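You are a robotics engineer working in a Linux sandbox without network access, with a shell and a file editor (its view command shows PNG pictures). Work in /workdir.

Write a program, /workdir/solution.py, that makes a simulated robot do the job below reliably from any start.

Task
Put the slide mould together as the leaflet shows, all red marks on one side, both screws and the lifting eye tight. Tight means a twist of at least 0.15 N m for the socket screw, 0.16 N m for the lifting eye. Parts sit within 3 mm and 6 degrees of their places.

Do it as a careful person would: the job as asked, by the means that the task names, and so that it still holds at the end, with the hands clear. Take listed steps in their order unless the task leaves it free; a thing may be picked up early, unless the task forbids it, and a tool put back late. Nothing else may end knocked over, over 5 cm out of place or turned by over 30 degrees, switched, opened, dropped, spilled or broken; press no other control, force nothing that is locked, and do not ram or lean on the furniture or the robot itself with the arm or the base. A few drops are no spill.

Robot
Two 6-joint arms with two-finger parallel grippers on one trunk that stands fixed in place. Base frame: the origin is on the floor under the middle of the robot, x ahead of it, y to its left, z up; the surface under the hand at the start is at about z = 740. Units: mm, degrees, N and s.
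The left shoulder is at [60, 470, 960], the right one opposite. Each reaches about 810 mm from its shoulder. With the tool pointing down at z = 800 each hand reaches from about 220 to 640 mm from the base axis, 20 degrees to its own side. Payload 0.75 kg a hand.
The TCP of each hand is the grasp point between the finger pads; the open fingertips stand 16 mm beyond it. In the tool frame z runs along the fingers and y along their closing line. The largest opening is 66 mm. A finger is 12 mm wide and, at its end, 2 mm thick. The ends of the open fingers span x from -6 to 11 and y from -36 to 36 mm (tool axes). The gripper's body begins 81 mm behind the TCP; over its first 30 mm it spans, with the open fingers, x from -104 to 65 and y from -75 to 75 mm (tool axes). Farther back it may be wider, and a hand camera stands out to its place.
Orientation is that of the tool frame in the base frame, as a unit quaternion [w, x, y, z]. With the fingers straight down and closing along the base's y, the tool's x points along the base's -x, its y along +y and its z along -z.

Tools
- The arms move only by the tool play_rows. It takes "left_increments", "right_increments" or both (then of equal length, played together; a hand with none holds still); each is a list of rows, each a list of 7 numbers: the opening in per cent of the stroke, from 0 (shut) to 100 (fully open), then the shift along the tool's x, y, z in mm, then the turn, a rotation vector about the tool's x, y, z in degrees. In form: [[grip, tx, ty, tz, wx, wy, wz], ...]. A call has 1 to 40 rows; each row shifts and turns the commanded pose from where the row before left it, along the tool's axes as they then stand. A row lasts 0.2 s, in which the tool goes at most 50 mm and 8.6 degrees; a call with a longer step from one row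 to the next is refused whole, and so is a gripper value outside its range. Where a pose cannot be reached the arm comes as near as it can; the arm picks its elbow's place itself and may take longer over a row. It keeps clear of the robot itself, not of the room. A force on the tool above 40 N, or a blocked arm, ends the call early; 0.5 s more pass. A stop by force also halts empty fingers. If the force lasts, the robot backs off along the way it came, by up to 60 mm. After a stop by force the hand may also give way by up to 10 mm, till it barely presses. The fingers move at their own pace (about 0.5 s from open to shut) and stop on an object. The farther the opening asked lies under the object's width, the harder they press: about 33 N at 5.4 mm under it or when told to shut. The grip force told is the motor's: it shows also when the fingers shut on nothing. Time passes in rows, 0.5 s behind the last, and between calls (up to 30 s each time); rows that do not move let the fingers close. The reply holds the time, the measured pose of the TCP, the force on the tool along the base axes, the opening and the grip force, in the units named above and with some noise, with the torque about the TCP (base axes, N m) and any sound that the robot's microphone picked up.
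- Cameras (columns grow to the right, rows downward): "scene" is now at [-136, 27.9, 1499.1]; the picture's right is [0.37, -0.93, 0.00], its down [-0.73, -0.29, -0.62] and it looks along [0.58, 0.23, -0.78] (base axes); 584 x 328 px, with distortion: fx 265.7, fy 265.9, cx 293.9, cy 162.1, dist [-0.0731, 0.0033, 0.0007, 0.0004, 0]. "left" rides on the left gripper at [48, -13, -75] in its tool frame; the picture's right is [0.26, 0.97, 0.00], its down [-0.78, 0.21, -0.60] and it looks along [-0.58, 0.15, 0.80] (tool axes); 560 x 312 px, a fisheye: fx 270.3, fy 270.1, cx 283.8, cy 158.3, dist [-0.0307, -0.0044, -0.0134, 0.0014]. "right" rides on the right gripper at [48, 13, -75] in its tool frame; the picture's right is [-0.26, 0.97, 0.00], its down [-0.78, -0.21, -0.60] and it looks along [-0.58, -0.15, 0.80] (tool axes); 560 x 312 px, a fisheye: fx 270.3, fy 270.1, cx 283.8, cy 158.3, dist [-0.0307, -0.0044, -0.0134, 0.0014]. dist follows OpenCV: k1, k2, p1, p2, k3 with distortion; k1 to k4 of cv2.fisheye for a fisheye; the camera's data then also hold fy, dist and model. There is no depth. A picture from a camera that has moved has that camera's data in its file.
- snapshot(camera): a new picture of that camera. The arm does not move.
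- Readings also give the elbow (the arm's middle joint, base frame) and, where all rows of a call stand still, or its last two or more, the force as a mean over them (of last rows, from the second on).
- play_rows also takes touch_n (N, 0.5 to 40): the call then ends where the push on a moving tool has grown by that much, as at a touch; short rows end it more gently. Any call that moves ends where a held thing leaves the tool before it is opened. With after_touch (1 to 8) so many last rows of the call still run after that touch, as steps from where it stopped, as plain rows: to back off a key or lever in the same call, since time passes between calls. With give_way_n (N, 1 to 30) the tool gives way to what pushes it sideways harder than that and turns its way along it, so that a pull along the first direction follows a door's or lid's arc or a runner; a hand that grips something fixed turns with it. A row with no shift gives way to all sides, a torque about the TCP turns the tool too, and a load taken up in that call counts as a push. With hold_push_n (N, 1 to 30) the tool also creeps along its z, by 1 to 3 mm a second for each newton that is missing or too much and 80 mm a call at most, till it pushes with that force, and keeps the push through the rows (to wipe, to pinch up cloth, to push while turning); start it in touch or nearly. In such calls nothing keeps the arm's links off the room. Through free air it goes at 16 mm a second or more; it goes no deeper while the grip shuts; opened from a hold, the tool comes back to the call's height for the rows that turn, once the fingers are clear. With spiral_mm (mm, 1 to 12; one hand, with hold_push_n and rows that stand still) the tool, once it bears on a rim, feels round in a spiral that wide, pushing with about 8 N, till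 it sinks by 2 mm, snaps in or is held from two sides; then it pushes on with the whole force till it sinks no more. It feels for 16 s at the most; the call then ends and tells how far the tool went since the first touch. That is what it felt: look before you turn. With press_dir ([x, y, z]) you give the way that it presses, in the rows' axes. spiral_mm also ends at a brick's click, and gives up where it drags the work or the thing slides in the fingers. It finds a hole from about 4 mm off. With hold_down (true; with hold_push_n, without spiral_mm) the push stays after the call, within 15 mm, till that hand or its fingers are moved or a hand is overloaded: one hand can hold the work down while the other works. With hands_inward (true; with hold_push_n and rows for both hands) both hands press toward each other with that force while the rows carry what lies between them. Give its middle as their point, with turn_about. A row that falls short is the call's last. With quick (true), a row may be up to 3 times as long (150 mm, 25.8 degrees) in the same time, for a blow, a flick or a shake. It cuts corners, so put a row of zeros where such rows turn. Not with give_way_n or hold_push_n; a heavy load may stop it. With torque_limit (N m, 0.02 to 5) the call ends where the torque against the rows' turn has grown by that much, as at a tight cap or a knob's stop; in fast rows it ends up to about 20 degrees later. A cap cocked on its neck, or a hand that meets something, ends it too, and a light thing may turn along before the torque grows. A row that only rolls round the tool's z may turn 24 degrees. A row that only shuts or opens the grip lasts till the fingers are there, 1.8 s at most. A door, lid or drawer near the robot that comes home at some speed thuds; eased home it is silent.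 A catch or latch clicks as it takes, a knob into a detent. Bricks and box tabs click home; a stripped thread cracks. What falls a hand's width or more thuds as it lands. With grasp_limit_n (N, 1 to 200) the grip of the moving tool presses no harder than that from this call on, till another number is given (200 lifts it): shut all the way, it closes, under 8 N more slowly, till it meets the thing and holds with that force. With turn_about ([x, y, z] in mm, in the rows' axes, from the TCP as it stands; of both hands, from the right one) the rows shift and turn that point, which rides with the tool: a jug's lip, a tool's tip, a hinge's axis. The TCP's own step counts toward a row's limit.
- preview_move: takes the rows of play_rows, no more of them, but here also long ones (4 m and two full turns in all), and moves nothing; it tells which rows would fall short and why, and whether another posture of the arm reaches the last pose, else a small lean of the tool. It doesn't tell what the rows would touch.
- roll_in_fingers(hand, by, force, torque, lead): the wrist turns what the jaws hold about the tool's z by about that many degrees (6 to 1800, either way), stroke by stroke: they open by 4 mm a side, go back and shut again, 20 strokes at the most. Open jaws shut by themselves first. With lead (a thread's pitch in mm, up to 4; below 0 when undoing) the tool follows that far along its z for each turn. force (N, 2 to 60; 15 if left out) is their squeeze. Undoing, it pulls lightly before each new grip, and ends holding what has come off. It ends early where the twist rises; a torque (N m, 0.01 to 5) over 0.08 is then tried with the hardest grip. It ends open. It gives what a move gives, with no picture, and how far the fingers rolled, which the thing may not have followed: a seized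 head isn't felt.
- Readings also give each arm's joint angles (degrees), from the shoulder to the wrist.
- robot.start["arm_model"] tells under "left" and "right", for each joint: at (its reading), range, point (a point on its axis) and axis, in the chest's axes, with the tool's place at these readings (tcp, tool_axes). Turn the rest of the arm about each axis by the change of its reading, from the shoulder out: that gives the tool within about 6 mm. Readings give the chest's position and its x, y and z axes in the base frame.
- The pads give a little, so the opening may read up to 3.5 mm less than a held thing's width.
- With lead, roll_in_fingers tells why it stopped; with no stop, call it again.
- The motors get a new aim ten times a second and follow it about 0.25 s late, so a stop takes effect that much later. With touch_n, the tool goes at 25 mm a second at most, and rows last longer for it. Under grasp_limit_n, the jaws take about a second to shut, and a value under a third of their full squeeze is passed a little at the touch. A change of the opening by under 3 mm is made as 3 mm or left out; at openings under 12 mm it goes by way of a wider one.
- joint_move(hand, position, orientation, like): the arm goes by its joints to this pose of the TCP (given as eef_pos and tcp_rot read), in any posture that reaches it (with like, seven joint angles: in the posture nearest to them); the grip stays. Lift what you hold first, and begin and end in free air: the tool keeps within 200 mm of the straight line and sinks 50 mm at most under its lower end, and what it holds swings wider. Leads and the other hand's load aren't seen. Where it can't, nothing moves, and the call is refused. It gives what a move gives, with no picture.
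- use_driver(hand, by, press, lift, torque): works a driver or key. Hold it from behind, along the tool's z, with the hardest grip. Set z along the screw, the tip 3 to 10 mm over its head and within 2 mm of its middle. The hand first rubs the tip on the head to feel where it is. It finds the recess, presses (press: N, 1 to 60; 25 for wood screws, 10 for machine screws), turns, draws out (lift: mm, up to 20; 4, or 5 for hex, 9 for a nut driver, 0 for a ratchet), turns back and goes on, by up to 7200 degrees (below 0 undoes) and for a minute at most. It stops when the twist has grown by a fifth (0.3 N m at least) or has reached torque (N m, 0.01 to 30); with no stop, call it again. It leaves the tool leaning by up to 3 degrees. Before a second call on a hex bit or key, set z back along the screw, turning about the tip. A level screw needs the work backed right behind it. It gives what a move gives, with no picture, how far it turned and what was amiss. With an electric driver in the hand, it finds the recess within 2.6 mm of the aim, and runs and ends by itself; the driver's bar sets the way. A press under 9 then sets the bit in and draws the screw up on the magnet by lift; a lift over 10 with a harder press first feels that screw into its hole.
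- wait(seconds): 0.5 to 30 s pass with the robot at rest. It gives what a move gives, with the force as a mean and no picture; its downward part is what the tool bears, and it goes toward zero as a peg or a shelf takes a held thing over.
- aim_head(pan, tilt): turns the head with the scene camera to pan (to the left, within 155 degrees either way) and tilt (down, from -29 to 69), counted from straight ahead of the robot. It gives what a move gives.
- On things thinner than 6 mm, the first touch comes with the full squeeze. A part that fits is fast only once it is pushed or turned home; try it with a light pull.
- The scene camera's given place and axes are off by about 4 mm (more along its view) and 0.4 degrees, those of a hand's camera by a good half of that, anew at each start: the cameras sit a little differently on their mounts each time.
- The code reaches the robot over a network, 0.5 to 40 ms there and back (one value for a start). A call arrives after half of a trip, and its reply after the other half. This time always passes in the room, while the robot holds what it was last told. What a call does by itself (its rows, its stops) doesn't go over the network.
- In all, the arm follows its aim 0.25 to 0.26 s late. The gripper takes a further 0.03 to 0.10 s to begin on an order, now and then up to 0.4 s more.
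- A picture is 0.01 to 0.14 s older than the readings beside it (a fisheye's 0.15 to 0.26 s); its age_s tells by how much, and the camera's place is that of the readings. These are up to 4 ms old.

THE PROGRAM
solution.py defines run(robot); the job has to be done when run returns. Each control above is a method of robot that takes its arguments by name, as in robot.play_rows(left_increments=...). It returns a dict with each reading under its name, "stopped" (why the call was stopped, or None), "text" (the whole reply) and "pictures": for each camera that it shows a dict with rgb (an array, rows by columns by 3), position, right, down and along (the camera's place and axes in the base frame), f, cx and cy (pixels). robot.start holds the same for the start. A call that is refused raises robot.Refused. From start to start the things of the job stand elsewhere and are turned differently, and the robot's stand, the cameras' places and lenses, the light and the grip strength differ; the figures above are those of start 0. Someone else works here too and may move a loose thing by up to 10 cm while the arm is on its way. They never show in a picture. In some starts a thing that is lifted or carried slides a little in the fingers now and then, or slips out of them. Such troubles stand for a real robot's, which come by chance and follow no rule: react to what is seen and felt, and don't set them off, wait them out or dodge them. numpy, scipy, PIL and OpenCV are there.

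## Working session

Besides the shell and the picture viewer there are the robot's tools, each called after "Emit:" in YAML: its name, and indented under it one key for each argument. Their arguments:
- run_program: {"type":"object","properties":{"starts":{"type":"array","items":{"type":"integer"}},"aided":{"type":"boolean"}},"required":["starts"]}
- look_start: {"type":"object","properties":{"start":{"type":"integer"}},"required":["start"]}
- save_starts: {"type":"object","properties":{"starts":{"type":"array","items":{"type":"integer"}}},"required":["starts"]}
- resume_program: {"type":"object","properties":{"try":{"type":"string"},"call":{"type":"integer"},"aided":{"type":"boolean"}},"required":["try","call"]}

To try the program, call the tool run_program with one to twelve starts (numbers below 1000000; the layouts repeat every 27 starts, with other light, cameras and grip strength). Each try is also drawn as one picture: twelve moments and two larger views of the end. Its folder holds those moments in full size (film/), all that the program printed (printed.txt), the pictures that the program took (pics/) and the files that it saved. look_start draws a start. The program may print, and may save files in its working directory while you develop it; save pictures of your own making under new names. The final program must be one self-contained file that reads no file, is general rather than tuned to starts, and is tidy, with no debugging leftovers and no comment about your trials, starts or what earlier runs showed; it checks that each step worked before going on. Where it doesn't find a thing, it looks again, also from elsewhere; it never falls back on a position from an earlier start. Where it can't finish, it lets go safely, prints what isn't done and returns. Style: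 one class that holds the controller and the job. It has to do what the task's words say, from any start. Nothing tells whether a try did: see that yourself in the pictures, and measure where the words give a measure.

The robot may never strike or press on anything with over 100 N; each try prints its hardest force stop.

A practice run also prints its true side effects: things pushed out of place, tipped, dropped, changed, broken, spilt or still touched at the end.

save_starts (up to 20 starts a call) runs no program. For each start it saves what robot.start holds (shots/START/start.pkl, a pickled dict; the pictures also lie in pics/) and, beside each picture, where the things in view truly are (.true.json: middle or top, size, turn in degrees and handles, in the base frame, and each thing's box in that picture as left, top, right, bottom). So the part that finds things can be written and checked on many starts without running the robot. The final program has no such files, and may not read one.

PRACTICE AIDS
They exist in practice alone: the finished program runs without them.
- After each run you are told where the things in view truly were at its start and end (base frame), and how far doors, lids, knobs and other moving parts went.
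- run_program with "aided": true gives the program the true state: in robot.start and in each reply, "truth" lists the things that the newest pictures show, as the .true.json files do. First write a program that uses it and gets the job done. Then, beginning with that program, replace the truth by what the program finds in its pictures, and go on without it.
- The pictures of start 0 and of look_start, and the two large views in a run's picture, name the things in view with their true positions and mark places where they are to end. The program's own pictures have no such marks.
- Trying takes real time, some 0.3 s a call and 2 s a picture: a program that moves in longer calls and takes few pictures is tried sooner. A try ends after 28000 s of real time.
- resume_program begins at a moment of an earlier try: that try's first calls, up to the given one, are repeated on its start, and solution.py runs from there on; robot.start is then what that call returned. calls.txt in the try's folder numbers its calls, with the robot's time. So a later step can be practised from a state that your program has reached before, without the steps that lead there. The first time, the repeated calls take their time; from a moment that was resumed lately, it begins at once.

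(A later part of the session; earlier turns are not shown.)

```bash
cd /workdir; cat src/d_arm.py; sed -n 1,200p src/e_plan.py
```

```text
# ---------------------------------------------------------------- arms

DOWN = np.diag([-1.0, 1.0, -1.0])
UPPER_ARM, FOREARM, HAND = np.array([59.5, 0, 300]), 300.0, 199.75
LOWEST = np.array([-175, -104, 2, -170, 8, -172.0])
HIGHEST = np.array([175, 70, 178, 170, 124, 172.0])
STROKE = 66.0
LAG = np.array([[0, 0, -0.15, 0], [0.15, 0.15, -0.4, -0.09], [0.1, 0.05, -0.3, -0.05],
                [0, 0, -0.3, 0], [0, 0, -0.32, 0], [0, 0, -0.3, 0]])


def new_arm(name, side):
    """told is the arm as its readings have it. root and zeros say where it truly stands and points.

    lag weighs the terms of lag_terms for each joint, and lag_doubt is the covariance of those weights."""
    root = frame((60, 470 * side, 960))
    return Record(name=name, sign=-side, told=Record(root=root, sign=-side), root=root, zeros=np.zeros(6),
                  park=frame((250, 600 * side, 1050), DOWN), aim=None, opening=STROKE, mounts=[], mount=None,
                  lag=LAG.copy(), lag_doubt=np.tile(np.diag([0.3, 0.05, 0.15, 0.03]) ** 2, (6, 1, 1)),
                  part=None, grasp=None, hold=None, load=None, parked=False, view=None, opening_read=STROKE)


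def joint_axes(arm):
    return Z * arm.sign, Y, Y, Z * arm.sign, Y, Z * arm.sign


def links(arm, joints):
    """Frames at the shoulder's two joints, the elbow, the wrist's three joints and the TCP."""
    frames = [arm.root]
    for angle, axis, link in zip(joints, joint_axes(arm), (0 * Z, 0 * Z, UPPER_ARM, FOREARM * Z, 0 * Z, 0 * Z)):
        frames.append(frames[-1] @ frame(link, turn(axis * angle)))
    return frames[1:] + [frames[-1] @ frame(HAND * Z)]


def pose_at(arm, joints):
    return links(arm, joints)[-1]


def solve(arm, poses):
    """Joint angles for poses of the TCP, and how many mm of reach each leaves to spare (below 0: out of reach)."""
    local = inverse(arm.root) @ poses
    wrist = local[..., :3, 3] - HAND * local[..., :3, 2]
    upper, span = np.linalg.norm(UPPER_ARM), np.linalg.norm(wrist, axis=-1)
    bend = np.arccos(np.clip((span ** 2 - upper ** 2 - FOREARM ** 2) / (2 * upper * FOREARM), -1, 1))
    kink = np.arctan2(UPPER_ARM[0], UPPER_ARM[2])
    pitch = np.arccos(wrist[..., 2] / span) - np.arctan2(FOREARM * np.sin(bend), upper + FOREARM * np.cos(bend)) + bend
    swing = np.arctan2(wrist[..., 1], wrist[..., 0])
    side = np.stack([-np.sin(swing), np.cos(swing), 0 * swing], -1)
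    ahead = np.stack([np.cos(swing) * np.sin(pitch), np.sin(swing) * np.sin(pitch), np.cos(pitch)], -1)
    rest = np.stack([np.cross(side, ahead), side, ahead], -2) @ local[..., :3, :3]
    joints = np.degrees(np.stack([arm.sign * swing, pitch - bend - kink, bend + kink,
                                  arm.sign * np.arctan2(rest[..., 1, 2], rest[..., 0, 2]),
                                  np.arccos(np.clip(rest[..., 2, 2], -1, 1)),
                                  arm.sign * np.arctan2(rest[..., 2, 1], -rest[..., 2, 0])], -1))
    allowed = ((joints > LOWEST) & (joints < HIGHEST)).all(-1) & (span > 170)
    return joints, np.where(allowed, upper + FOREARM - span, -1)


def within_reach(arm, pose, spare=12):
    """The pose, drawn toward the shoulder as far as that is needed to reach it."""
    wrist = carry(pose, -HAND * Z) - arm.root[:3, 3]
    most = np.sqrt((np.linalg.norm(UPPER_ARM) + FOREARM - spare) ** 2 - wrist[2] ** 2)
    return shifted(pose, -unit(wrist * (1, 1, 0)) * max(0, np.hypot(*wrist[:2]) - most))


def lag_terms(arm, joints, way):
    """What each joint's lag behind its command grows with: gravity's torque on it, and the way it is going."""
    frames = links(arm, joints)
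    masses = [(2, (frames[1] + frames[2])[:3, 3] / 2, 0.8), (3, (frames[2] + frames[3])[:3, 3] / 2, 0.7),
              (6, carry(frames[5], 70 * Z), 1.1)]
    if arm.load:
        masses.append((6, carry(frames[6], arm.load.place), arm.load.mass))
    torque = np.array([sum(-0.00981 * mass * np.cross(link[:3, :3] @ axis, place - link[:3, 3])[2]
                           for last, place, mass in masses if index < last)
                       for index, (link, axis) in enumerate(zip(frames, joint_axes(arm)))])
    return np.c_[np.ones(6), torque, way, way * np.abs(torque)]


def learn_lag(arm, joints, run, lag):
    """Updates the weights of the joints that have just gone some way (run), from the lag that they show."""
    terms = lag_terms(arm, joints, np.sign(run))
    errors = lag - (terms * arm.lag).sum(1)
    arm.lag_doubt[:, 0, 0] += 0.08 ** 2
    for joint in np.flatnonzero(np.abs(run) > 0.8):
        doubt = arm.lag_doubt[joint]
        gain = doubt @ terms[joint] / (terms[joint] @ doubt @ terms[joint] + 0.2 ** 2)
        arm.lag[joint] += gain * np.clip(errors[joint], -1.5, 1.5)
        doubt -= np.outer(gain, terms[joint] @ doubt)


def joint_path(arm, poses):
    joints, spare = solve(arm, np.array([within_reach(arm, pose, 3) for pose in poses]))
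    if (spare < 0).any():
        raise RuntimeError(f'the {arm.name} arm cannot reach there')
    return joints


def straight(arm, start, end, step):
    """Poses along a straight line, about step (mm) apart."""
    gap = step_between(start, end)
    count = int(max(np.linalg.norm(gap[:3]) / step, np.linalg.norm(gap[3:]) / 8)) + 1
    return [between(start, end, (index + 1) / count) for index in range(count)]


def aimed(arm, tool, opening):
    """The hand's latest picture as if taken from a pose of the tool, with the fingers and their load in the way."""
    view = Record(**vars(arm.view))
    view.pose = tool @ arm.mount
    view.screens = [new_body(finger_shape(opening), inverse(arm.mount))]
    if arm.part:
        view.screens.append(new_body(arm.part.shape, inverse(arm.mount) @ arm.hold))
    return view


def viewpoints(arm, point, distance, tilts, rolls, lowest=0):
    """Poses of the tool from which the hand's camera looks at a point."""
    spot_ = carry(arm.mount, distance * unit(Z - 0.2 * Y))
    tools = []
    for roll in rolls:
        for tilt in tilts:
            axes = turn(Z * heading(point - arm.root[:3, 3])) @ turn(-Y * tilt) @ DOWN @ turn(Z * roll)
            tool = frame(point - axes @ spot_, axes)
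            tools.append(raised(tool, max(0, lowest - tool[2, 3])))
    return tools


def new_sighting(arm, joints, view, thing, found):
    """A thing's pose as a hand's camera saw it, with the weights that its misfit gets in the thing's own frame."""
    lever = np.cross(np.eye(3), found.pose[:3, :3] @ thing.kind.middle)
    gain = np.block([[found.pose[:3, :3], np.radians(lever.T @ found.pose[:3, :3])], [np.zeros((3, 3)), found.pose[:3, :3]]])
    doubt = np.linalg.inv(gain.T @ found.firmness @ gain + 1e-3 * np.eye(6)) + np.diag([0.4] * 3 + [0.1] * 3) ** 2
    return Record(arm=arm, joints=joints, name=thing.name, pose=inverse(view.pose) @ found.pose,
                  weight=np.linalg.cholesky(np.linalg.inv(doubt)).T)


def calibrate(arms, sightings, guesses):
    """Finds each arm's joint zeros and root from sightings of things that lie flat on the table.

    guesses says roughly where those things lie. Gives where they do lie, and each sighting's misfit."""
    names = sorted({sighting.name for sighting in sightings})
    spread = np.r_[np.tile([3] * 6 + [8, 8, 2, 0.4, 0.4], len(arms)), np.tile([10, 10, 2], len(names))]

    def apply(values):
        for arm, own in zip(arms, values[:11 * len(arms)].reshape(-1, 11)):
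            arm.zeros, arm.root = own[:6], moved(arm.told.root, np.r_[own[6:], 0])
        return {name: moved(guesses[name], [x, y, 0, 0, 0, yaw])
                for name, (x, y, yaw) in zip(names, values[11 * len(arms):].reshape(-1, 3))}

    def misfits(values):
        places = apply(values)
        seen = [pose_at(s.arm, s.joints + s.arm.zeros) @ s.arm.mount @ s.pose for s in sightings]
        return np.concatenate([s.weight @ step_between(pose, places[s.name]) for s, pose in zip(sightings, seen)]
                              + [values / spread])

    values = least_squares(misfits, np.zeros(len(spread)), x_scale=spread, max_nfev=5).x
    result = least_squares(misfits, values, x_scale=spread, loss='soft_l1', max_nfev=10)
    return apply(result.x), np.sqrt((result.fun[:-len(spread)].reshape(-1, 6) ** 2).mean(1))


# ---------------------------------------------------------------- parts and how to hold them

PAD = 3.5
TIPS = np.array([(-1.4, 0, 16), (8.7, 0, 16)])
HOVER = 72.0
HOP_COST = 10.0


def finger_points(opening):
    """Points on the outside of both fingers, in the tool frame."""
    blade = [(x, opening / 2 + y, 16 - up) for up in (0, 3, 7, 13, 22, 36, 58)
             for x in np.linspace(-1.4 - 0.35 * up, 8.7 + 0.19 * up, 3 + up // 12) for y in (0, 1 + 0.42 * up)]
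    knuckle = [(x, opening / 2 + 25, z) for x, z in ((28, -50), (0, -60), (-33, -70))]
    return np.vstack([np.array(blade + knuckle) * (1, side, 1) for side in (1, -1)])


def body_points():
    """Points on the gripper's body, camera and wrist, in the tool frame."""
    face = grid(np.linspace(-104, 65, 9), np.linspace(-75, 75, 8), -81).reshape(-1, 3)
    rim = face[(np.abs(face[:, 1]) == 75) | (face[:, 0] == -104) | (face[:, 0] == 65)][::2]
    camera = [(x, y, z) for x, z in ((40, -68), (80, -95), (80, -130)) for y in (-35, 0, 35)]
    return np.vstack([face, rim - 30 * Z, camera] + [lifted(circle(0, 0, 50, 8), z) for z in (-160, -220)])


def new_grasp(point, azimuth, lean, width, floor=None, play=14, cost=0.0, depth=4.0, pad=PAD):
    """A pose of the tool in a part's frame: the pads meet at point, or with their tips at the height floor.

    The tool leans about its closing line. play is how much wider than the part the jaws open."""
    axes = turn(Z * azimuth) @ turn(-Y * lean) @ DOWN
    pose = frame(np.array(point, float) - axes @ (pad, 0, 16 - depth), axes)
    if floor is not None:
        pose = raised(pose, floor - carry(pose, TIPS)[:, 2].min())
    opening = min(STROKE, width + play)
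    return Record(pose=pose, width=width, opening=opening, cost=cost, floor=floor, droop=np.eye(4),
                  short=max(0, -(floor or 0)), middle=np.array([pad, 0, 16 - depth]),
                  fingers=np.vstack([finger_points(opening), finger_points(width)[::3]]),
                  snug=finger_points(width + 4))


def upright_grasps(point, width, floor, scale, most, azimuths=(0,), cost=0.0, step=6, **options):
    """Grasps from above with leans up to most; the risk of a lean grows with its square over scale."""
    return [new_grasp((*point, 0), azimuth, lean, width, floor, cost=cost + (lean / scale) ** 2, **options)
            for azimuth in azimuths for lean in range(-most, most + 1, step)]


def lying_grasps(height, width, azimuths=(0,), leans=(-130, -110, -90, -70, -50, 50, 70, 90, 110, 130), cost=30.0,
                 **options):
    """Grasps across a part that lies on its side."""
    return [new_grasp((0, 0, height), azimuth, lean, width, cost=cost, **options)
            for azimuth in azimuths for lean in leans]


def on_side(height, angle, middle):
    """The pose on the table of a part that lies on its side."""
    return frame((0, 0, height), turn(X * angle)) @ frame((0, 0, -middle))


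def make_kinds():
    """Each kind of part: its colour, mass, grasps and the ways in which it can rest on the table."""
    kinds = {}

    def add(name, colour, grasps=(), rests=(np.eye(4),), round_=False, mass=0.0):
        shape = SHAPES[name]
        points = np.vstack([solid.points for solid in shape.solids])
        kinds[name] = Record(name=name, shape=shape, colour=colour, grasps=grasps, rests=rests, round=round_,
                             mass=mass, marks=[marks_of(shape, colour, rest) for rest in rests],
                             inner=marks_of(shape, colour, np.eye(4))[0][2], points=points,
                             middle=(points.min(0) + points.max(0)) / 2, large=np.ptp(points[:, 0]) > 100,
                             crown=Z * points[:, 2].max(), sure=0.5, plain=0.3)

    both, upright = (0, 180), np.eye(4)
    add('base', 'grey')
    add('rack', 'any')
    add('insert', 'light', upright_grasps((-5, 0), 52, 2, 9, 30, both)
        + upright_grasps((-65.4, 0), 19.2, 1.5, 14, 30, (90, 270), 12, play=10), mass=0.15)
    add('core', 'yellow', upright_grasps((0, 0), 42, 3, 8, 24, both, play=17), mass=0.68)
    add('top plate', 'light', upright_grasps((3, 0), 56, 13.5, 8, 24, both), mass=1.08)
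    add('cavity plate', 'light', [], mass=1.39)
    for side in (1, -1):
        wall = frame((3.5, 43.7 * side, 13))
        for grasp in upright_grasps(wall[:2, 3], 32.6, 1.5, 6, 18, both, play=20):
            grasp.droop = wall @ frame(axes=turn(X * 7 * side)) @ inverse(wall)
            grasp.cost += grasp.pose[0, 0] < 0
            kinds['cavity plate'].grasps.append(grasp)
    add('pin', 'any', upright_grasps((0, 0), 12, 40, 9, 42) + lying_grasps(36, 12, depth=2),
        (upright, on_side(6, 90, 30)), True)
    add('screw', 'dark', upright_grasps((0, 0), 13, 45.5, 8, 30) + lying_grasps(49, 13, depth=2),
        (upright, on_side(5.4, 86.8, 25)), True)
    add('washer', 'grey', upright_grasps((0, 0), 16, -2.5, 8, 30) + upright_grasps((0, 0), 16, 0, 4, 24, cost=2),
        round_=True)
    for name, colour, width in (('size plug', 'yellow', 18), ('date plug', 'red', 14)):
        add(name, colour, upright_grasps((0, 0), width, 5.5, 7, 24, cost=1) + upright_grasps((0, 0), width, 2, 9, 30)
            + lying_grasps(7, width, depth=2), (upright, on_side(width / 2, 90, 5)), True)
    add('bush', 'dark', upright_grasps((0, 0), 24, 14, 10, 60) + lying_grasps(19, 24),
        (upright, on_side(12, 90, 15), on_side(12.75, 180, 12.75)), True)
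    fallen = on_side(8, 101, 26)
    add('eye', 'grey', upright_grasps((0, 0), 7.6, 37, 12, 30, both, play=22)
        + lying_grasps(33, 36, (270,), (61, 81, 101, 121), 0, depth=5)
        + lying_grasps(33, 36, (90,), (-61, -81, -101, -121), 0, depth=5), (fallen,))
    for angle in range(-15, 200, 15):
        tube = carry(fallen, (13.2 * np.cos(np.radians(angle)), 0, 33 + 13.2 * np.sin(np.radians(angle))))
        for grasp in upright_grasps(tube[:2], 9.4, max(0.5, tube[2] - 5), 12, 36, (90 - angle, 270 - angle), 3, play=11,
                                    step=12):
            grasp.pose = inverse(fallen) @ grasp.pose
            kinds['eye'].grasps.append(grasp)

    for name, height in (('base', 25), ('cavity plate', 26), ('top plate', 12)):
        kinds[name].marks[0].append(('red', 0.3, lifted(np.linspace((-76, -54), (-44, -54), 8), height)))
    kinds['base'].marks[0].append(('light', -0.3, kinds['base'].marks[0][0][2][:20]))
    kinds['cavity plate'].marks[0].append(('grey', -0.4, lifted(np.linspace((-50, 0), (50, 0), 10), 20)))
    kinds['cavity plate'].crown = np.array([0, 44, 26])
    kinds['core'].crown[0] = 19
    kinds['core'].plain = 0.15
    kinds['eye'].sure = 0.4
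    kinds['rack'].marks = [[('dark', 0.2, np.array([(25, 0, 22), (75, 0, 22)]))]]
    return kinds


def new_seat(x, y, z, entry, short=0.0, spins=False, tight=False, thread=0.0):
    """A part's place on the base. It first meets the rim entry above that place, and is let go short above it.

    spins: it may face any way. tight: the jaws have little room. thread: how far it is screwed in from there."""
    return Record(place=frame((x, y, z)), entry=entry, short=short, spins=spins, tight=tight, thread=thread)


KINDS = make_kinds()
BODY_POINTS = body_points()
RACKED = ([('pin', (x, 50, 4)) for x in (-75, -25, 25, 75)] + [('screw', (x, 0, 4)) for x in (-75, -25)]
          + [('washer', (x, -52, 30)) for x in (-75, -25)] + [('size plug', (25, -50, 22)), ('date plug', (75, -50, 22))])
STEPS = ([('insert', new_seat(0, 0, 25, 8)), ('size plug', new_seat(-49, 0, 25, 9, 4, True)),
          ('date plug', new_seat(18, 0, 25, 9, 4, True))]
         + [('pin', new_seat(x, y, 5, 20, 0, True)) for x, y in PIN_HOLES]
         + [('cavity plate', new_seat(0, 0, 25, 43, 8)), ('core', new_seat(0, 0, 42, 6.5, tight=True)),
            ('top plate', new_seat(0, 0, 51, 17)), ('eye', new_seat(*EYE_HOLE, 62, 1, 0, True, thread=10)),
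            ('bush', new_seat(*BUSH_HOLE, 52, 11, 0, True))]
         + [('washer', new_seat(x, y, 63, 0, 0, True)) for x, y in SCREW_HOLES]
         + [('screw', new_seat(x, y, 24, 40.6, 0, True, thread=4.4)) for x, y in SCREW_HOLES])
EYE_STAND = new_seat(*BUSH_HOLE, 52, 11, 0, True)

# ---------------------------------------------------------------- room

CELL = 2.0
MAP_X, MAP_Y = np.arange(0, 900, CELL), np.arange(-700, 850, CELL)
TRUNK_FRONT, TRUNK_TOP = 152.0, 862.0
SWEEP = [np.array([x, y, TABLE]) for y in (-250, -50, 150, 350, 520) for x in (310, 530)]


def disc(diameter):
    cells = 2 * int(round(diameter / CELL / 2)) + 1
    return cv2.getStructuringElement(cv2.MORPH_ELLIPSE, (cells, cells))


def cells_of(points):
    return (np.clip(np.round((points[..., 0] - MAP_X[0]) / CELL), 0, len(MAP_X) - 1).astype(int),
            np.clip(np.round((points[..., 1] - MAP_Y[0]) / CELL), 0, len(MAP_Y) - 1).astype(int))


def table_map(view, known):
    """What the scene picture shows besides the table and known bodies: wide areas, and all of it."""
    strange = sample(view, view.colours['any'] * uncovered(view, known), grid(MAP_X, MAP_Y, TABLE + 4)) > 0.5
    strange = strange.astype(np.uint8)
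    wide = cv2.morphologyEx(cv2.morphologyEx(strange, cv2.MORPH_CLOSE, disc(8)), cv2.MORPH_OPEN, disc(56))
    return wide > 0, strange > 0


def back_wall(wide):
    """Heights over the table of the leaflets, which lean back from where the bare table ends."""
    behind = wide & (np.cumsum(~wide & (MAP_X > TRUNK_FRONT)[:, None], 0) * CELL > 200)
    behind = cv2.morphologyEx(np.maximum.accumulate(behind, 0).astype(np.uint8), cv2.MORPH_OPEN, np.ones((1, 61)))
    return np.minimum(270, np.cumsum(behind, 0) * CELL * 1.5 + 10 * behind)


def new_room(bodies, wall, clutter):
    """Height maps of all that stands about, grown a little (near), more (wide) and much (far).

    free tells how far each place is from anything, known or not."""
    tops = (TABLE + wall).astype(np.float32)
    tops[MAP_X < TRUNK_FRONT] = TRUNK_TOP
    for body in bodies:
        for solid in body.shape.solids:
            points = carry(body.pose, solid.points)
            layer = np.zeros_like(tops)
            cv2.fillConvexPoly(layer, cv2.convexHull(np.c_[cells_of(points)[::-1]].astype(np.int32)), points[:, 2].max())
            np.maximum(tops, layer, out=tops)
    taken = (tops > TABLE + 0.5) | (cv2.dilate(clutter.astype(np.uint8), np.ones((31, 31))) > 0)
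    return Record(near=cv2.dilate(tops, disc(4)), wide=cv2.dilate(tops, disc(12)), far=cv2.dilate(tops, np.ones((21, 21))),
                  free=cv2.distanceTransform((~taken).astype(np.uint8), cv2.DIST_L2, 3) * CELL)


def spread_over(poses, points):
    """Points of a frame at each of many poses."""
    return points @ np.swapaxes(poses[..., :3, :3], -1, -2) + poses[..., None, :3, 3]


def headroom(tops, poses, points):
    """For each pose, how high the lowest of the points is over a height map."""
    there = spread_over(poses, points)
    return (there[..., 2] - tops[cells_of(there)]).min(-1)
```

```bash
cd /workdir; sed -n 200,404p src/e_plan.py
```

```text
def posture_costs(arm, tools):
    """How awkward each pose of the tool is for an arm; infinite where it is out of reach."""
    joints, spare = solve(arm, tools)
    cost = (4 * ramp(spare, 30, 6) + 3 * ramp(joints[..., 4], 35, 15) + 3 * ramp(np.abs(joints[..., 3]), 70, 160)
            + np.abs(joints[..., 5]) / 180 + 3 * ramp(np.abs(joints[..., 5]), 145, 165))
    good = (spare > 6) & (joints[..., 4] > 15) & (np.abs(joints[..., [3, 5]]) < 165).all(-1)
    return np.where(good, cost, np.inf)


def tool_costs(arm, room, tools, fingers, rise, tight=False):
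    """The risk of having the tool at each of many poses, from which it must be able to rise."""
    costs = np.where(tools[:, 2, 2] < -0.4, posture_costs(arm, tools), np.inf)
    reached = np.flatnonzero(np.isfinite(costs))
    tools = tools[reached]
    sunk = -headroom(room.near, tools, fingers) - (6 if tight else 0)
    bad = (spread_over(tools, fingers)[..., 2].min(-1) < TABLE - 0.6) | (sunk > 4.5)
    bad |= (headroom(room.wide, tools, BODY_POINTS) < 4) | (solve(arm, frame(rise * Z) @ tools)[1] < 3)
    extra = (4 * np.clip(sunk - 0.6, 0, None) + 2 * (headroom(room.wide, tools, fingers) < -0.6)
             + 2 * (headroom(room.far, tools, BODY_POINTS) < 10))
    costs[reached] += np.where(bad, np.inf, extra)
    return costs


def grasp_costs(arm, room, poses, grasp, seat, putting):
    """The risk of taking or putting a part with a grasp at each of many poses, on the table or in a seat."""
    if putting and seat and seat.thread and (grasp.floor is None or grasp.floor < 30):
        return np.full(len(poses), np.inf)
    tools = poses @ (inverse(grasp.droop) @ grasp.pose if putting else grasp.pose)
    tools[:, 2, 3] += max(seat.short if seat else 0, grasp.short) if putting else 0
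    tight = bool(seat and seat.tight)
    return tool_costs(arm, room, tools, grasp.snug if tight else grasp.fingers, max(45, seat.entry + 25 if seat else 0), tight)


def spins_of(pose, step=15):
    return np.array([pose @ flat(0, 0, 0, angle) for angle in range(0, 360, step)])


def new_station(poses, seat=None, cost=0.0):
    """A place for a part, with all the poses that are as good as each other there."""
    return Record(poses=np.array(poses), seat=seat, cost=cost)


def table_stations(kind, arms, room, rests):
    """Free places on the table, within the reach of both arms, where a part can be put down on its way."""
    places = grid(np.arange(240, 520, 20), np.arange(-200, 240, 20), TABLE).reshape(-1, 3)
    farthest = np.max([np.linalg.norm(places[:, :2] - arm.root[:2, 3], axis=1) for arm in arms], 0)
    free = room.free[cells_of(places)]
    rank = farthest - 1.5 * np.minimum(free, 100 if kind.large else 50)
    chosen = []
    for index in np.argsort(rank):
        if free[index] > 14 and all(np.linalg.norm(places[index] - other) > 35 for other in chosen):
            chosen.append(places[index])
    stations = []
    for rest in rests:
        spinning = kind.round and abs(rest[2, 2]) > 0.9
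        for place in chosen[:14]:
            for yaw in [0] if spinning else range(0, 360, 20):
                pose = flat(*place, yaw) @ rest
                gap = room.free[cells_of(carry(pose, kind.points))].min()
                if gap > 6:
                    poses = spins_of(pose, 15 if spinning else 90) if kind.round else [pose]
                    stations.append(new_station(poses, cost=4 * ramp(gap, 35, 6)))
    return stations


def best_route(kind, arms, room, stations, barred):
    """The first hop on the least risky way of a part from the first station to the last, or None.

    barred holds (arm's name, grasp's number) for what may not be used at the first station."""
    options = [(arm, number, grasp) for arm in arms for number, grasp in enumerate(kind.grasps)]
    costs = np.full((len(stations), len(options)), np.inf)
    choice = np.zeros(costs.shape, int)
    groups = {}
    for index, station in enumerate(stations):
        groups.setdefault((index > 0, id(station.seat), len(station.poses)), []).append(index)
    for members in groups.values():
        poses = np.concatenate([stations[index].poses for index in members])
        for column, (arm, _, grasp) in enumerate(options):
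            table = grasp_costs(arm, room, poses, grasp, stations[members[0]].seat, members[0] > 0)
            table = table.reshape(len(members), -1)
            costs[members, column], choice[members, column] = table.min(1), table.argmin(1)
    costs[0, [(arm.name, number) in barred for arm, number, _ in options]] = np.inf
    fee = np.array([HOP_COST + grasp.cost for _, _, grasp in options])
    leaving = costs.copy()
    leaving[1:, [grasp.short > 0 for _, _, grasp in options]] = np.inf
    remaining = np.full(len(stations), np.inf)
    for _ in range(5):
        remaining[0], remaining[-1] = np.inf, 0
        arrivals = costs + (remaining + [station.cost for station in stations])[:, None]
        totals = leaving + fee + arrivals.min(0)
        remaining = totals.min(1)
    column = totals[0].argmin()
    if not np.isfinite(totals[0, column]):
        return None
    arm, number, grasp = options[column]
    end = arrivals[:, column].argmin()
    return Record(arm=arm, number=number, grasp=grasp, cost=totals[0, column], seat=stations[end].seat,
                  start=stations[0].poses[choice[0, column]], end=stations[end].poses[choice[end, column]])




# ---------------------------------------------------------------- ways through the air


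def bulk(arm):
    """Points, in the tool frame, on the hand and on what it holds."""
    held = [carry(arm.hold, arm.part.kind.points[::1 + len(arm.part.kind.points) // 200])] if arm.part else []
    return np.vstack([finger_points(arm.opening_read if arm.part else arm.opening)[::2], BODY_POINTS] + held)


def raised_all(poses, height):
    return frame(height * Z) @ poses


def way_to(arm, room, start, end):
    """Joint angles for a way from one pose of the tool to another: up, across and down again."""
    points = bulk(arm)
    far = np.linalg.norm((start - end)[:2, 3]) > 130
    heavy = bool(arm.load and arm.load.mass > 0.5)
    best = None
    for level in (80, 110, 140, 180, 230) if far else (0, 40, 80, 110, 140, 180):
        ends = [within_reach(arm, raised(pose, max(0, TABLE + level - carry(pose, points)[:, 2].min())), 8)
                if carry(pose, points)[:, 2].min() < TABLE + level - 3 else pose for pose in (start, end)]
        joints, spare = solve(arm, np.array(ends))
        if spare.min() < 0:
            continue
        change = joints[1] - joints[0]
        count = int(np.abs(change * (1, 1, 1, 0.7, 0.7, 0.6)).max() / (2.2 if heavy else 3.6)) + 2
        share = (0.5 - 0.5 * np.cos(np.linspace(0, np.pi, count + 1)))[1:, None]
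        for lead in (0, 1, -1):
            across = joints[0] + change * (share + lead * share * (1 - share) * (1, -1, -1, 0, -1, 0))
            gaps = headroom(room.wide, np.array(ends + [pose_at(arm, angles) for angles in across]), points)
            gap = min(gaps[2:].min() - min(14, gaps[:2].min() - 4), 0)
            if best is None or gap > best[0]:
                best = gap, ends, across
        if best[0] == 0:
            break
    if best is None:
        raise RuntimeError(f'the {arm.name} arm cannot reach there')
    _, ends, across = best
    up = [joint_path(arm, straight(arm, start, ends[0], 18))] if ends[0] is not start else []
    down = [joint_path(arm, straight(arm, ends[1], end, 18))] if ends[1] is not end else []
    return np.vstack(up + [across] + down)


def longest_run(costs, most):
    """First and last index of the cheapest stretch of finite costs, at most so long; longer is much better."""
    best = (np.inf, 0, 0)
    for first in range(len(costs)):
        for last in range(first + 3, min(len(costs), first + most + 1)):
            stretch = costs[first:last + 1]
            best = min(best, (stretch.max() / 2 + stretch.mean() + 90 / (last - first), first, last))
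    return best


def strokes_at(arm, room, foot, eye):
    """Poses of the tool, ten degrees apart and clockwise, for a stroke on a screw or the eye that starts at foot.

    They are at the height for its last turns; fall is how much higher they are for its first.
    On a screw the closing line stays level. The eye's round bar lets the tool roll about a leaning axis."""
    radial = heading(foot - arm.root[:3, 3])
    opening, best = (48 if eye else 19), None
    for lean in range(0, 37, 6) if eye else range(-36, 37, 6):
        if eye:
            leaning = turn(Z * radial) @ turn(-Y * lean) @ DOWN
            turns = [leaning @ turn(Z * roll) for roll in range(-180, 181, 10)]
            poses = np.array([frame(foot + 37 * Z - axes @ (2.5, 0, 6), axes) for axes in turns])
        else:
            hold = new_grasp((0, 0, 0), 0, lean, 13, 43.3).pose
            poses = np.array([flat(*foot, radial - angle) @ hold for angle in range(-180, 181, 10)])
        cost, first, last = longest_run(tool_costs(arm, room, poses, finger_points(opening), 20), 19 if eye else 15)
        if eye and last - first < 19:
            continue
        if np.isfinite(cost) and (best is None or cost + (lean / 9) ** 2 < best.cost):
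            best = Record(cost=cost + (lean / 9) ** 2, poses=poses[first:last + 1], opening=opening, fall=10 if eye else 2.5,
                          lean=lean)
    return best


def first_stroke(arm, room, start, foot, grasp):
    """Joint angles that turn a firmly held part clockwise about its own upright axis, as far as there is room."""
    poses = np.array([flat(*foot, -angle) @ frame(-foot) @ start for angle in range(0, 181, 10)])
    joints, spare = solve(arm, poses)
    good = (spare > 4) & (headroom(room.near, poses, BODY_POINTS) > 2) & (np.abs(joints[:, 5] - joints[0, 5]) < 200)
    return joints[:np.argmin(np.r_[good, False])]


def way_back(arm, start, poses):
    """Joint angles that take the open fingers back along a stroke, to its first pose."""
    joints = joint_path(arm, poses)
    here = joint_path(arm, [start])[0]
    nearest = np.abs(joints[:, 5] - here[5]).argmin()
    count = int(np.abs(joints[nearest] - here).max() / 8) + 1
    middle = carry(poses[nearest], (PAD, 0, 12))
    lead_in = [pose_at(arm, here + (joints[nearest] - here) * (index + 1) / count) for index in range(count)]
    lead_in = [shifted(pose, middle - carry(pose, (PAD, 0, 12))) for pose in lead_in[:-1]]
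    return np.vstack(([joint_path(arm, lead_in)] if lead_in else []) + [joints[nearest::-1]])


def sweep_of(arm, start, end):
    """By how many degrees the tool has turned clockwise, seen from above, between two sets of joint angles."""
    headings = [heading(pose_at(arm, start + (end - start) * share)[:3, 1]) for share in np.linspace(0, 1, 6)]
    return -sum((b - a + 180) % 360 - 180 for a, b in zip(headings, headings[1:]))
```

```bash
cd /workdir; sed -n 1,380p src/f_job.py
```

```text
# ---------------------------------------------------------------- the job

TABLE_AREA = (170, 760, -440, 660)
NUDGE = 125.0
TRIES = 12
PITCH = 1.25
TWIST = 0.24
SURVEY = {'left': [('base', 0, 0), ('base', 0, -70), ('base', 0, 70), ('top plate', 0, 0), ('cavity plate', -15, 0),
                   ('top plate', 15, 60)],
          'right': [('rack', 0, 0), ('rack', 0, 70), ('rack', -15, -70), ('core', -10, 0), ('base', 20, 0),
                    ('base', 20, 60)]}


def new_thing(name, on=None, place=None):
    """pose is None while its place isn't known, or while it is held. It stands at place on another thing, or on the table."""
    return Record(name=name, kind=KINDS[name], shape=SHAPES[name], pose=None, on=on, place=place, seat=None, done=False,
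                  barred=set())


def square(point, half):
    return point[0] - half, point[0] + half, point[1] - half, point[1] + half


def middle_of(thing, pose=None):
    return carry(thing.pose if pose is None else pose, thing.kind.middle)


class MouldJob:
    """Works the robot's arms and cameras, and puts the slide mould together with them."""

    def __init__(self, robot):
        self.robot, self.now = robot, robot.start
        self.arms = [new_arm('left', 1), new_arm('right', -1)]
        self.things = [new_thing(name) for name in ('base', 'top plate', 'cavity plate', 'core', 'rack', 'insert', 'bush', 'eye')]
        self.base, self.rack = self.thing('base'), self.thing('rack')
        self.things += [new_thing(name, self.rack, frame(place)) for name, place in RACKED]
        self.scene = self.wall = self.offside = self.clutter = None
        self.calibrated = False

    # ------------------------------------------------------------ readings and moves

    def call(self, tool, **options):
        reply = getattr(self.robot, tool)(**options)
        if 'time_s' in reply:
            self.now = reply
        self.record(tool, options, reply)  #D
        return reply

    def reading(self, arm, name):
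        return self.now[f'{arm.name}_{name}']

    def told_pose(self, arm):
        return pose_of(self.reading(arm, 'eef_pos'), self.reading(arm, 'tcp_rot'))

    def joints(self, arm):
        """The joint angles as read; the tool's pose tells them more finely than their own readings."""
        joints, spare = solve(arm.told, self.told_pose(arm))
        return joints if spare > 0.5 else np.delete(self.reading(arm, 'joint angles'), 2)

    def tool(self, arm):
        """Where the tool truly is."""
        return pose_at(arm, self.joints(arm) + arm.zeros)

    def sync(self, arm):
        """Sets the command to a known pose, at which the arm stays where it is."""
        joints = self.joints(arm)
        aim = joints - (lag_terms(arm, joints, np.zeros(6)) * arm.lag).sum(1)
        pose = pose_at(arm.told, aim)
        self.call('joint_move', hand=arm.name, position=pose[:3, 3].tolist(), like=np.insert(aim, 2, 0).tolist(),
                  orientation=np.roll(Rotation.from_matrix(pose[:3, :3]).as_quat(), 1).tolist())
        arm.aim = aim

    def play(self, arm, aims=(), still=0, **options):
        """Takes the command through joint angles, then holds it for some rows. Gives why it was stopped, or None."""
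        steps = []
        poses = [pose_at(arm.told, joints) for joints in [arm.aim, *aims]]
        for start, end in zip(poses, poses[1:]):
            step = step_between(start, end)
            count = int(max(np.linalg.norm(step[:3]) / 48, np.linalg.norm(step[3:]) / 8.4)) + 1
            stages = [between(start, end, index / count) for index in range(count + 1)]
            steps += [step_between(a, b).tolist() for a, b in zip(stages, stages[1:])]
        rows = [[100 * arm.opening / STROKE, *step] for step in steps + [[0] * 6] * still]
        for first in range(0, len(rows), 40):
            reply = self.call('play_rows', **{f'{arm.name}_increments': rows[first:first + 40]}, **options)
            stop = reply['stopped'] or ('out of reach' if 'out of reach' in reply['text'] else None)
            if stop:
                arm.aim = self.joints(arm)
                if arm.part and 'left the tool' in stop:
                    name, arm.part, arm.load = arm.part.name, None, None
                    raise RuntimeError(f'the {name} slipped out of the fingers')
                return stop
        arm.aim = [arm.aim, *aims][-1]
        return None

    def glide(self, arm, path, free=True, **options):
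        """Takes the arm through true joint angles, ahead of its lag. In free air it learns that lag, and must get there."""
        here = self.joints(arm)
        lag, run, aims = here - arm.aim, np.zeros(6), []
        for joints in path - arm.zeros:
            change = joints - here
            run = np.where(change * run >= 0, run + change, change)
            expected = (lag_terms(arm, joints, np.sign(change)) * arm.lag).sum(1)
            lag = lag + (expected - lag) * (1 - np.exp(-np.abs(change) / 0.2))
            aims.append(joints - lag)
            here = joints
        arm.parked = False
        stop = self.play(arm, aims, **options)
        self.note_lag(arm, here, run, free and not stop)  #D
        if free and stop:
            raise RuntimeError(f'the {arm.name} arm did not get there: {stop}')
        if free:
            learn_lag(arm, here, run, self.joints(arm) - arm.aim)
        return stop

    def line(self, arm, pose, step=15, **options):
        return self.glide(arm, joint_path(arm, straight(arm, self.tool(arm), pose, step)), **options)

    def rise(self, arm, height):
        """Goes straight up, slowly at first."""
        start = self.tool(arm)
        self.line(arm, raised(start, 10), 4, free=False)
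        self.line(arm, raised(start, height), 8)

    def travel(self, arm, pose):
        """Takes the tool to a pose, over all that stands in its way, with the other arm parked."""
        for other in self.arms:
            if other is not arm:
                self.park(other)
        self.glide(arm, way_to(arm, self.room(), self.tool(arm), pose))

    def park(self, arm):
        if not arm.parked:
            self.glide(arm, way_to(arm, self.room(), self.tool(arm), arm.park))
            arm.parked = True

    def grip(self, arm, opening):
        """Moves the fingers, and gives the opening that they come to."""
        arm.opening = opening
        self.play(arm, still=3)
        return self.reading(arm, 'opening')

    def seek(self, arm, force):
        """Feels for a hole in a spiral, pressing straight down."""
        down = -pose_at(arm.told, arm.aim)[2, :3]
        if not self.play(arm, still=10, hold_push_n=force, spiral_mm=4, press_dir=down.tolist()):
            self.sync(arm)

    # ------------------------------------------------------------ what stands where

    def thing(self, name):
        return next(thing for thing in self.things if thing.name == name)

    def riders(self, thing):
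        return [other for other in self.things if other.on is thing]

    def standing(self, but=None):
        """The things whose places are known, leaving out one and what it carries."""
        return [thing for thing in self.things
                if thing.pose is not None and (but is None or (thing is not but and thing.on is not but))]

    def room(self, but=None):
        return new_room(self.standing(but), self.wall, self.clutter)

    def settle(self, thing, pose):
        """Notes where a thing is, and with it all that it carries. None: its place isn't known."""
        if pose is not None and thing.kind.large and thing.on is None:
            pose = flat(*pose[:2, 3], TABLE, yaw_of(pose))
        thing.pose = pose
        for rider in self.riders(thing):
            rider.pose = None if pose is None else pose @ rider.place

    # ------------------------------------------------------------ looking

    def look(self, arm):
        """A picture from a hand's camera. The first ones tell, by the fingers, how the camera is mounted."""
        self.call('wait', seconds=0.5)
        view = new_view(self.call('snapshot', camera=arm.name)['pictures'][arm.name])
        arm.opening_read = self.reading(arm, 'opening')
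        if len(arm.mounts) < 6 and not arm.part:
            told = view.pose = inverse(self.told_pose(arm)) @ view.pose
            fingers = new_body(finger_shape(arm.opening_read), np.eye(4))
            found = fit(view, [fingers], told, (2, 2, 3.5, 0.25, 0.25, 0.25), 6)
            arm.mounts.append((found.score, step_between(found.pose, told)))
            best = max(score for score, _ in arm.mounts)
            arm.mount = moved(told, np.median([step for score, step in arm.mounts if score > best - 0.08], 0))
            self.log('mount', arm.name, found.score, arm.mounts[-1][1])  #D
        arm.view = view
        self.note_view(arm, view)  #D
        return aimed(arm, self.tool(arm), arm.opening_read)

    def look_at(self, arms, tools_of, bodies):
        """Looks at some bodies from the first safe pose, among those offered for each arm, that shows them well."""
        room, offers = self.room(), []
        for arm in arms:
            points = bulk(arm)
            for rank, tool in enumerate(tools_of(arm)):
                tool = within_reach(arm, tool)
                cost = posture_costs(arm, tool)
                if np.isfinite(cost) and headroom(room.wide, tool, points) > (8 if self.calibrated else 40):
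                    view = aimed(arm, tool, max(arm.opening, arm.opening_read if arm.part else 0))
                    others = self.near(bodies[0].pose[:3, 3]) + [body for body in bodies if not hasattr(body, 'kind')]
                    shown = sum(len(visible(view, body, others)) for body in bodies)
                    offers.append((shown, rank + 0.3 * cost + arm.parked, arm, tool))
        if not offers:
            raise RuntimeError('there is no place from which to look')
        most = max(offer[0] for offer in offers)
        _, _, arm, tool = min((offer for offer in offers if offer[0] >= 0.7 * most), key=lambda offer: offer[1])
        self.travel(arm, tool)
        return self.look(arm)

    def near(self, point, but=None):
        return [thing for thing in self.standing(but)
                if np.linalg.norm(thing.pose[:2, 3] - point[:2]) < (300 if thing.kind.large else 150)]

    def measure(self, view, thing, pose, doubt, spread=None):
        """Fits a thing, with all that it carries, to a picture, starting from a pose."""
        kind = thing.kind
        if spread is None and not kind.large:
            spread = (5, 5, 0, 0, 0, 0 if kind.round and abs(pose[2, 2]) > 0.9 else 10)
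        elif spread is None and not view.fisheye:
            spread = (5, 5, 0 if self.calibrated else 5, 0, 0, 4)
        elif spread is None:
            spread = (5, 5, 1.5, 0.3, 0.3, 3) if self.calibrated else (12, 12, 12, 4, 4, 4)
        bodies = [new_body(kind.shape, pose)] + [new_body(rider.shape, pose @ rider.place) for rider in self.riders(thing)]
        origin = frame(middle_of(thing, pose))
        tinted = thing.name == 'eye' and origin[2, 3] < TABLE + 20
        found = fit(view, bodies, origin, spread, doubt, self.near(origin[:3, 3], thing), tinted)
        found.pose = found.pose @ inverse(origin) @ pose
        return found

    def marks(self, thing, rest):
        """The colours by which a thing shows: on the rack, those of its parts; on the base, those of its highest plate."""
        riders = self.riders(thing)
        plates = [rider for rider in riders if rider.name.endswith('plate')]
        if plates:
            plate = max(plates, key=lambda rider: rider.place[2, 3])
            return [(colour, weight, points if colour == 'any' else carry(plate.place, points))
                    for colour, weight, points in plate.kind.marks[0]]
        marks = list(thing.kind.marks[rest])
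        for rider in riders if thing is self.rack else []:
            for colour, weight, points in rider.kind.marks[0]:
                points = carry(rider.place, points)
                share = {'pin': 0.05, 'washer': 0.1, 'screw': 0.2}.get(rider.name, 0.25)
                marks.append((colour, weight * share, points[points[:, 2] > 22][:10]))
        return [mark for mark in marks if len(mark[2])]

    def guesses(self, view, thing, area, count=3, yaws=None):
        """Where, within an area of the table, a picture may show a thing; the likeliest first."""
        kind, found = thing.kind, []
        for index, rest in enumerate(kind.rests):
            turns = [0] if kind.round and abs(rest[2, 2]) > 0.9 else range(0, 360, 5 if kind.large else 15)
            for colour, pose in spot(view, self.marks(thing, index), area, turns if yaws is None else yaws,
                                     3 if kind.large else 2, self.standing(thing), count):
                if kind.large or not self.offside[cells_of(pose[:3, 3])]:
                    found.append(self.measure(view, thing, pose @ rest, 8 if kind.large else 5))
                    found[-1].colour = colour
        found.sort(key=lambda guess: -guess.score - guess.colour)
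        self.note_guesses(view, thing, found)  #D
        return found

    def track(self, view, thing, widely=True):
        """Where a picture shows a thing: at its known place or, widely, as far off as someone may have moved it."""
        found = self.measure(view, thing, thing.pose, 5)
        self.note_fit('track', view, thing, found)  #D
        if found.score < thing.kind.sure + 0.12 and widely:
            for guess in self.guesses(view, thing, square(thing.pose[:3, 3], NUDGE)):
                if guess.score > found.score + 0.05 and guess.colour > 0.15:
                    found = guess
        if found.score < thing.kind.sure:
            if widely:
                self.settle(thing, None)
            raise RuntimeError(f'the {thing.name} is not where it was')
        self.settle(thing, found.pose)
        return found.pose

    def sight(self, view, part, widely=True):
        """Where a picture shows a part; one that stands on another thing is found by way of that."""
        if part.on is None:
            return self.track(view, part, widely)
        carrier = self.track(view, part.on, widely)
        spread = (2, 2, 0, 0, 0, 0 if part.kind.round else 6)
        found = self.measure(view, part, carrier @ part.place, 3, spread)
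        self.note_fit('sight', view, part, found)  #D
        if found.score < 0.35:
            if widely:
                part.pose = part.on = part.seat = None
            raise RuntimeError(f'the {part.name} is not where it was')
        part.place = inverse(carrier) @ found.pose
        return found.pose

    def weigh_up(self, view, arm, first=False):
        """Finds how the part lies in the fingers."""
        part, grasp = arm.part, arm.grasp
        view.screens, pose, view.pose = view.screens[:1], view.pose, arm.mount
        pivot = frame(grasp.middle)
        spread = (2, 1, 2, 4, 5, 2) if part.kind.large else (2, 1, 2, 1, 3, 0) if part.kind.round else (2, 1, 2, 4, 4, 3)
        best = None
        for pitch, roll, doubt in ((0, 0, 4), (0, 0, 9), (7, 0, 6), (-7, 0, 6), (0, 5, 6), (0, -5, 6), (15, 0, 6), (-15, 0, 6)):
            start = pivot @ frame(axes=turn((roll, pitch, 0))) @ inverse(pivot) @ arm.hold
            found = fit(view, [new_body(part.shape, start)], pivot, spread, doubt)
            if best is None or found.score > best.score + 0.04:
                best = Record(score=found.score, pose=found.pose @ inverse(pivot) @ start, seen=found.seen)
            if best.score > 0.7:
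                break
        self.note_hold(view, arm, best)  #D
        if best.score > 0.42 and sum(best.seen) >= 8:
            arm.hold = best.pose
        view.pose = pose
        view.screens.append(new_body(part.shape, inverse(arm.mount) @ arm.hold))

    # ------------------------------------------------------------ getting to know the place

    def survey(self):
        """Finds the large things, and what else is in the way, in a picture from the head."""
        for arm in self.arms:
            self.park(arm)
        view = self.scene = new_view(self.call('snapshot', camera='scene')['pictures']['scene'])
        large = [thing for thing in self.things[:5] if thing.on is None]
        if self.calibrated:
            steady = [body for thing in large if thing.pose is not None for body in [thing] + self.riders(thing)]
            found = fit(view, steady, view.pose, (6, 6, 8, 0.5, 0.5, 0.5), 12)
            view.pose = view.pose @ inverse(found.pose) @ view.pose
            self.log('scene camera', found.scores)  #D
        for thing in large:
            if thing.pose is not None and self.measure(view, thing, thing.pose, 3).score > 0.55:
                continue
            best = self.guesses(view, thing, TABLE_AREA)[0]
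            if best.score > 0.45:
                self.settle(thing, best.pose)
        self.offside, self.clutter = table_map(view, self.standing())
        self.wall = back_wall(self.offside)

    def first_sight(self, view, thing):
        """Finds a large thing in a picture from a hand whose place is as yet some degrees and centimetres off."""
        best = None
        for _, pose in spot(view, self.marks(thing, 0), square(thing.pose[:3, 3], 45),
                            yaw_of(thing.pose) + np.arange(-9, 10, 3), 3, [], 2):
            ray = view.pose[:3, 3] - pose[:3, 3]
            for height in (0, -14, 14):
                found = self.measure(view, thing, shifted(pose, ray / ray[2] * height), 10)
                again = self.measure(view, thing, found.pose, 10) if found.score < 0.75 else found
                best = max([found, again] + [best] * bool(best), key=lambda guess: guess.score)
                if best.score > 0.75:
                    return best
        return best

    def calibrate_arms(self):
        """Looks at the large things from several sides with each hand, to learn where the arms truly point."""
        sightings = []
        for arm in self.arms:
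            self.look(arm)
            own = []
            for name, tilt, roll in SURVEY[arm.name] + [(name, tilt - 10, roll + 35) for name, tilt, roll in SURVEY[arm.name]]:
                thing = self.thing(name)
                if thing.pose is None or len(own) == 6:
                    continue
                tilts = tilt + np.array([0, 10, -10, 20, -20, 30, 40])
                try:
                    view = self.look_at([arm], lambda arm: viewpoints(arm, thing.pose[:3, 3], 260, tilts, [roll], 885), [thing])
                except RuntimeError:
                    continue
                found = self.first_sight(view, thing)
                self.note_fit('first', view, thing, found)  #D
                if found.score > 0.62:
                    own.append(new_sighting(arm, self.joints(arm), view, thing, found))
            if len(own) < 3:
                raise RuntimeError(f'the {arm.name} hand sees too little to find its bearings')
            sightings += own
        guesses = {thing.name: thing.pose for thing in self.standing()}
        while True:
            places, misfits = calibrate(self.arms, sightings, guesses)
            self.log('misfits', misfits)  #D
            if misfits.max() < 2.5 or len(sightings) <= 8:
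                break
            sightings.pop(misfits.argmax())
        for name, pose in places.items():
            self.settle(self.thing(name), pose)
        self.calibrated = True
        self.note_calibration()  #D
```

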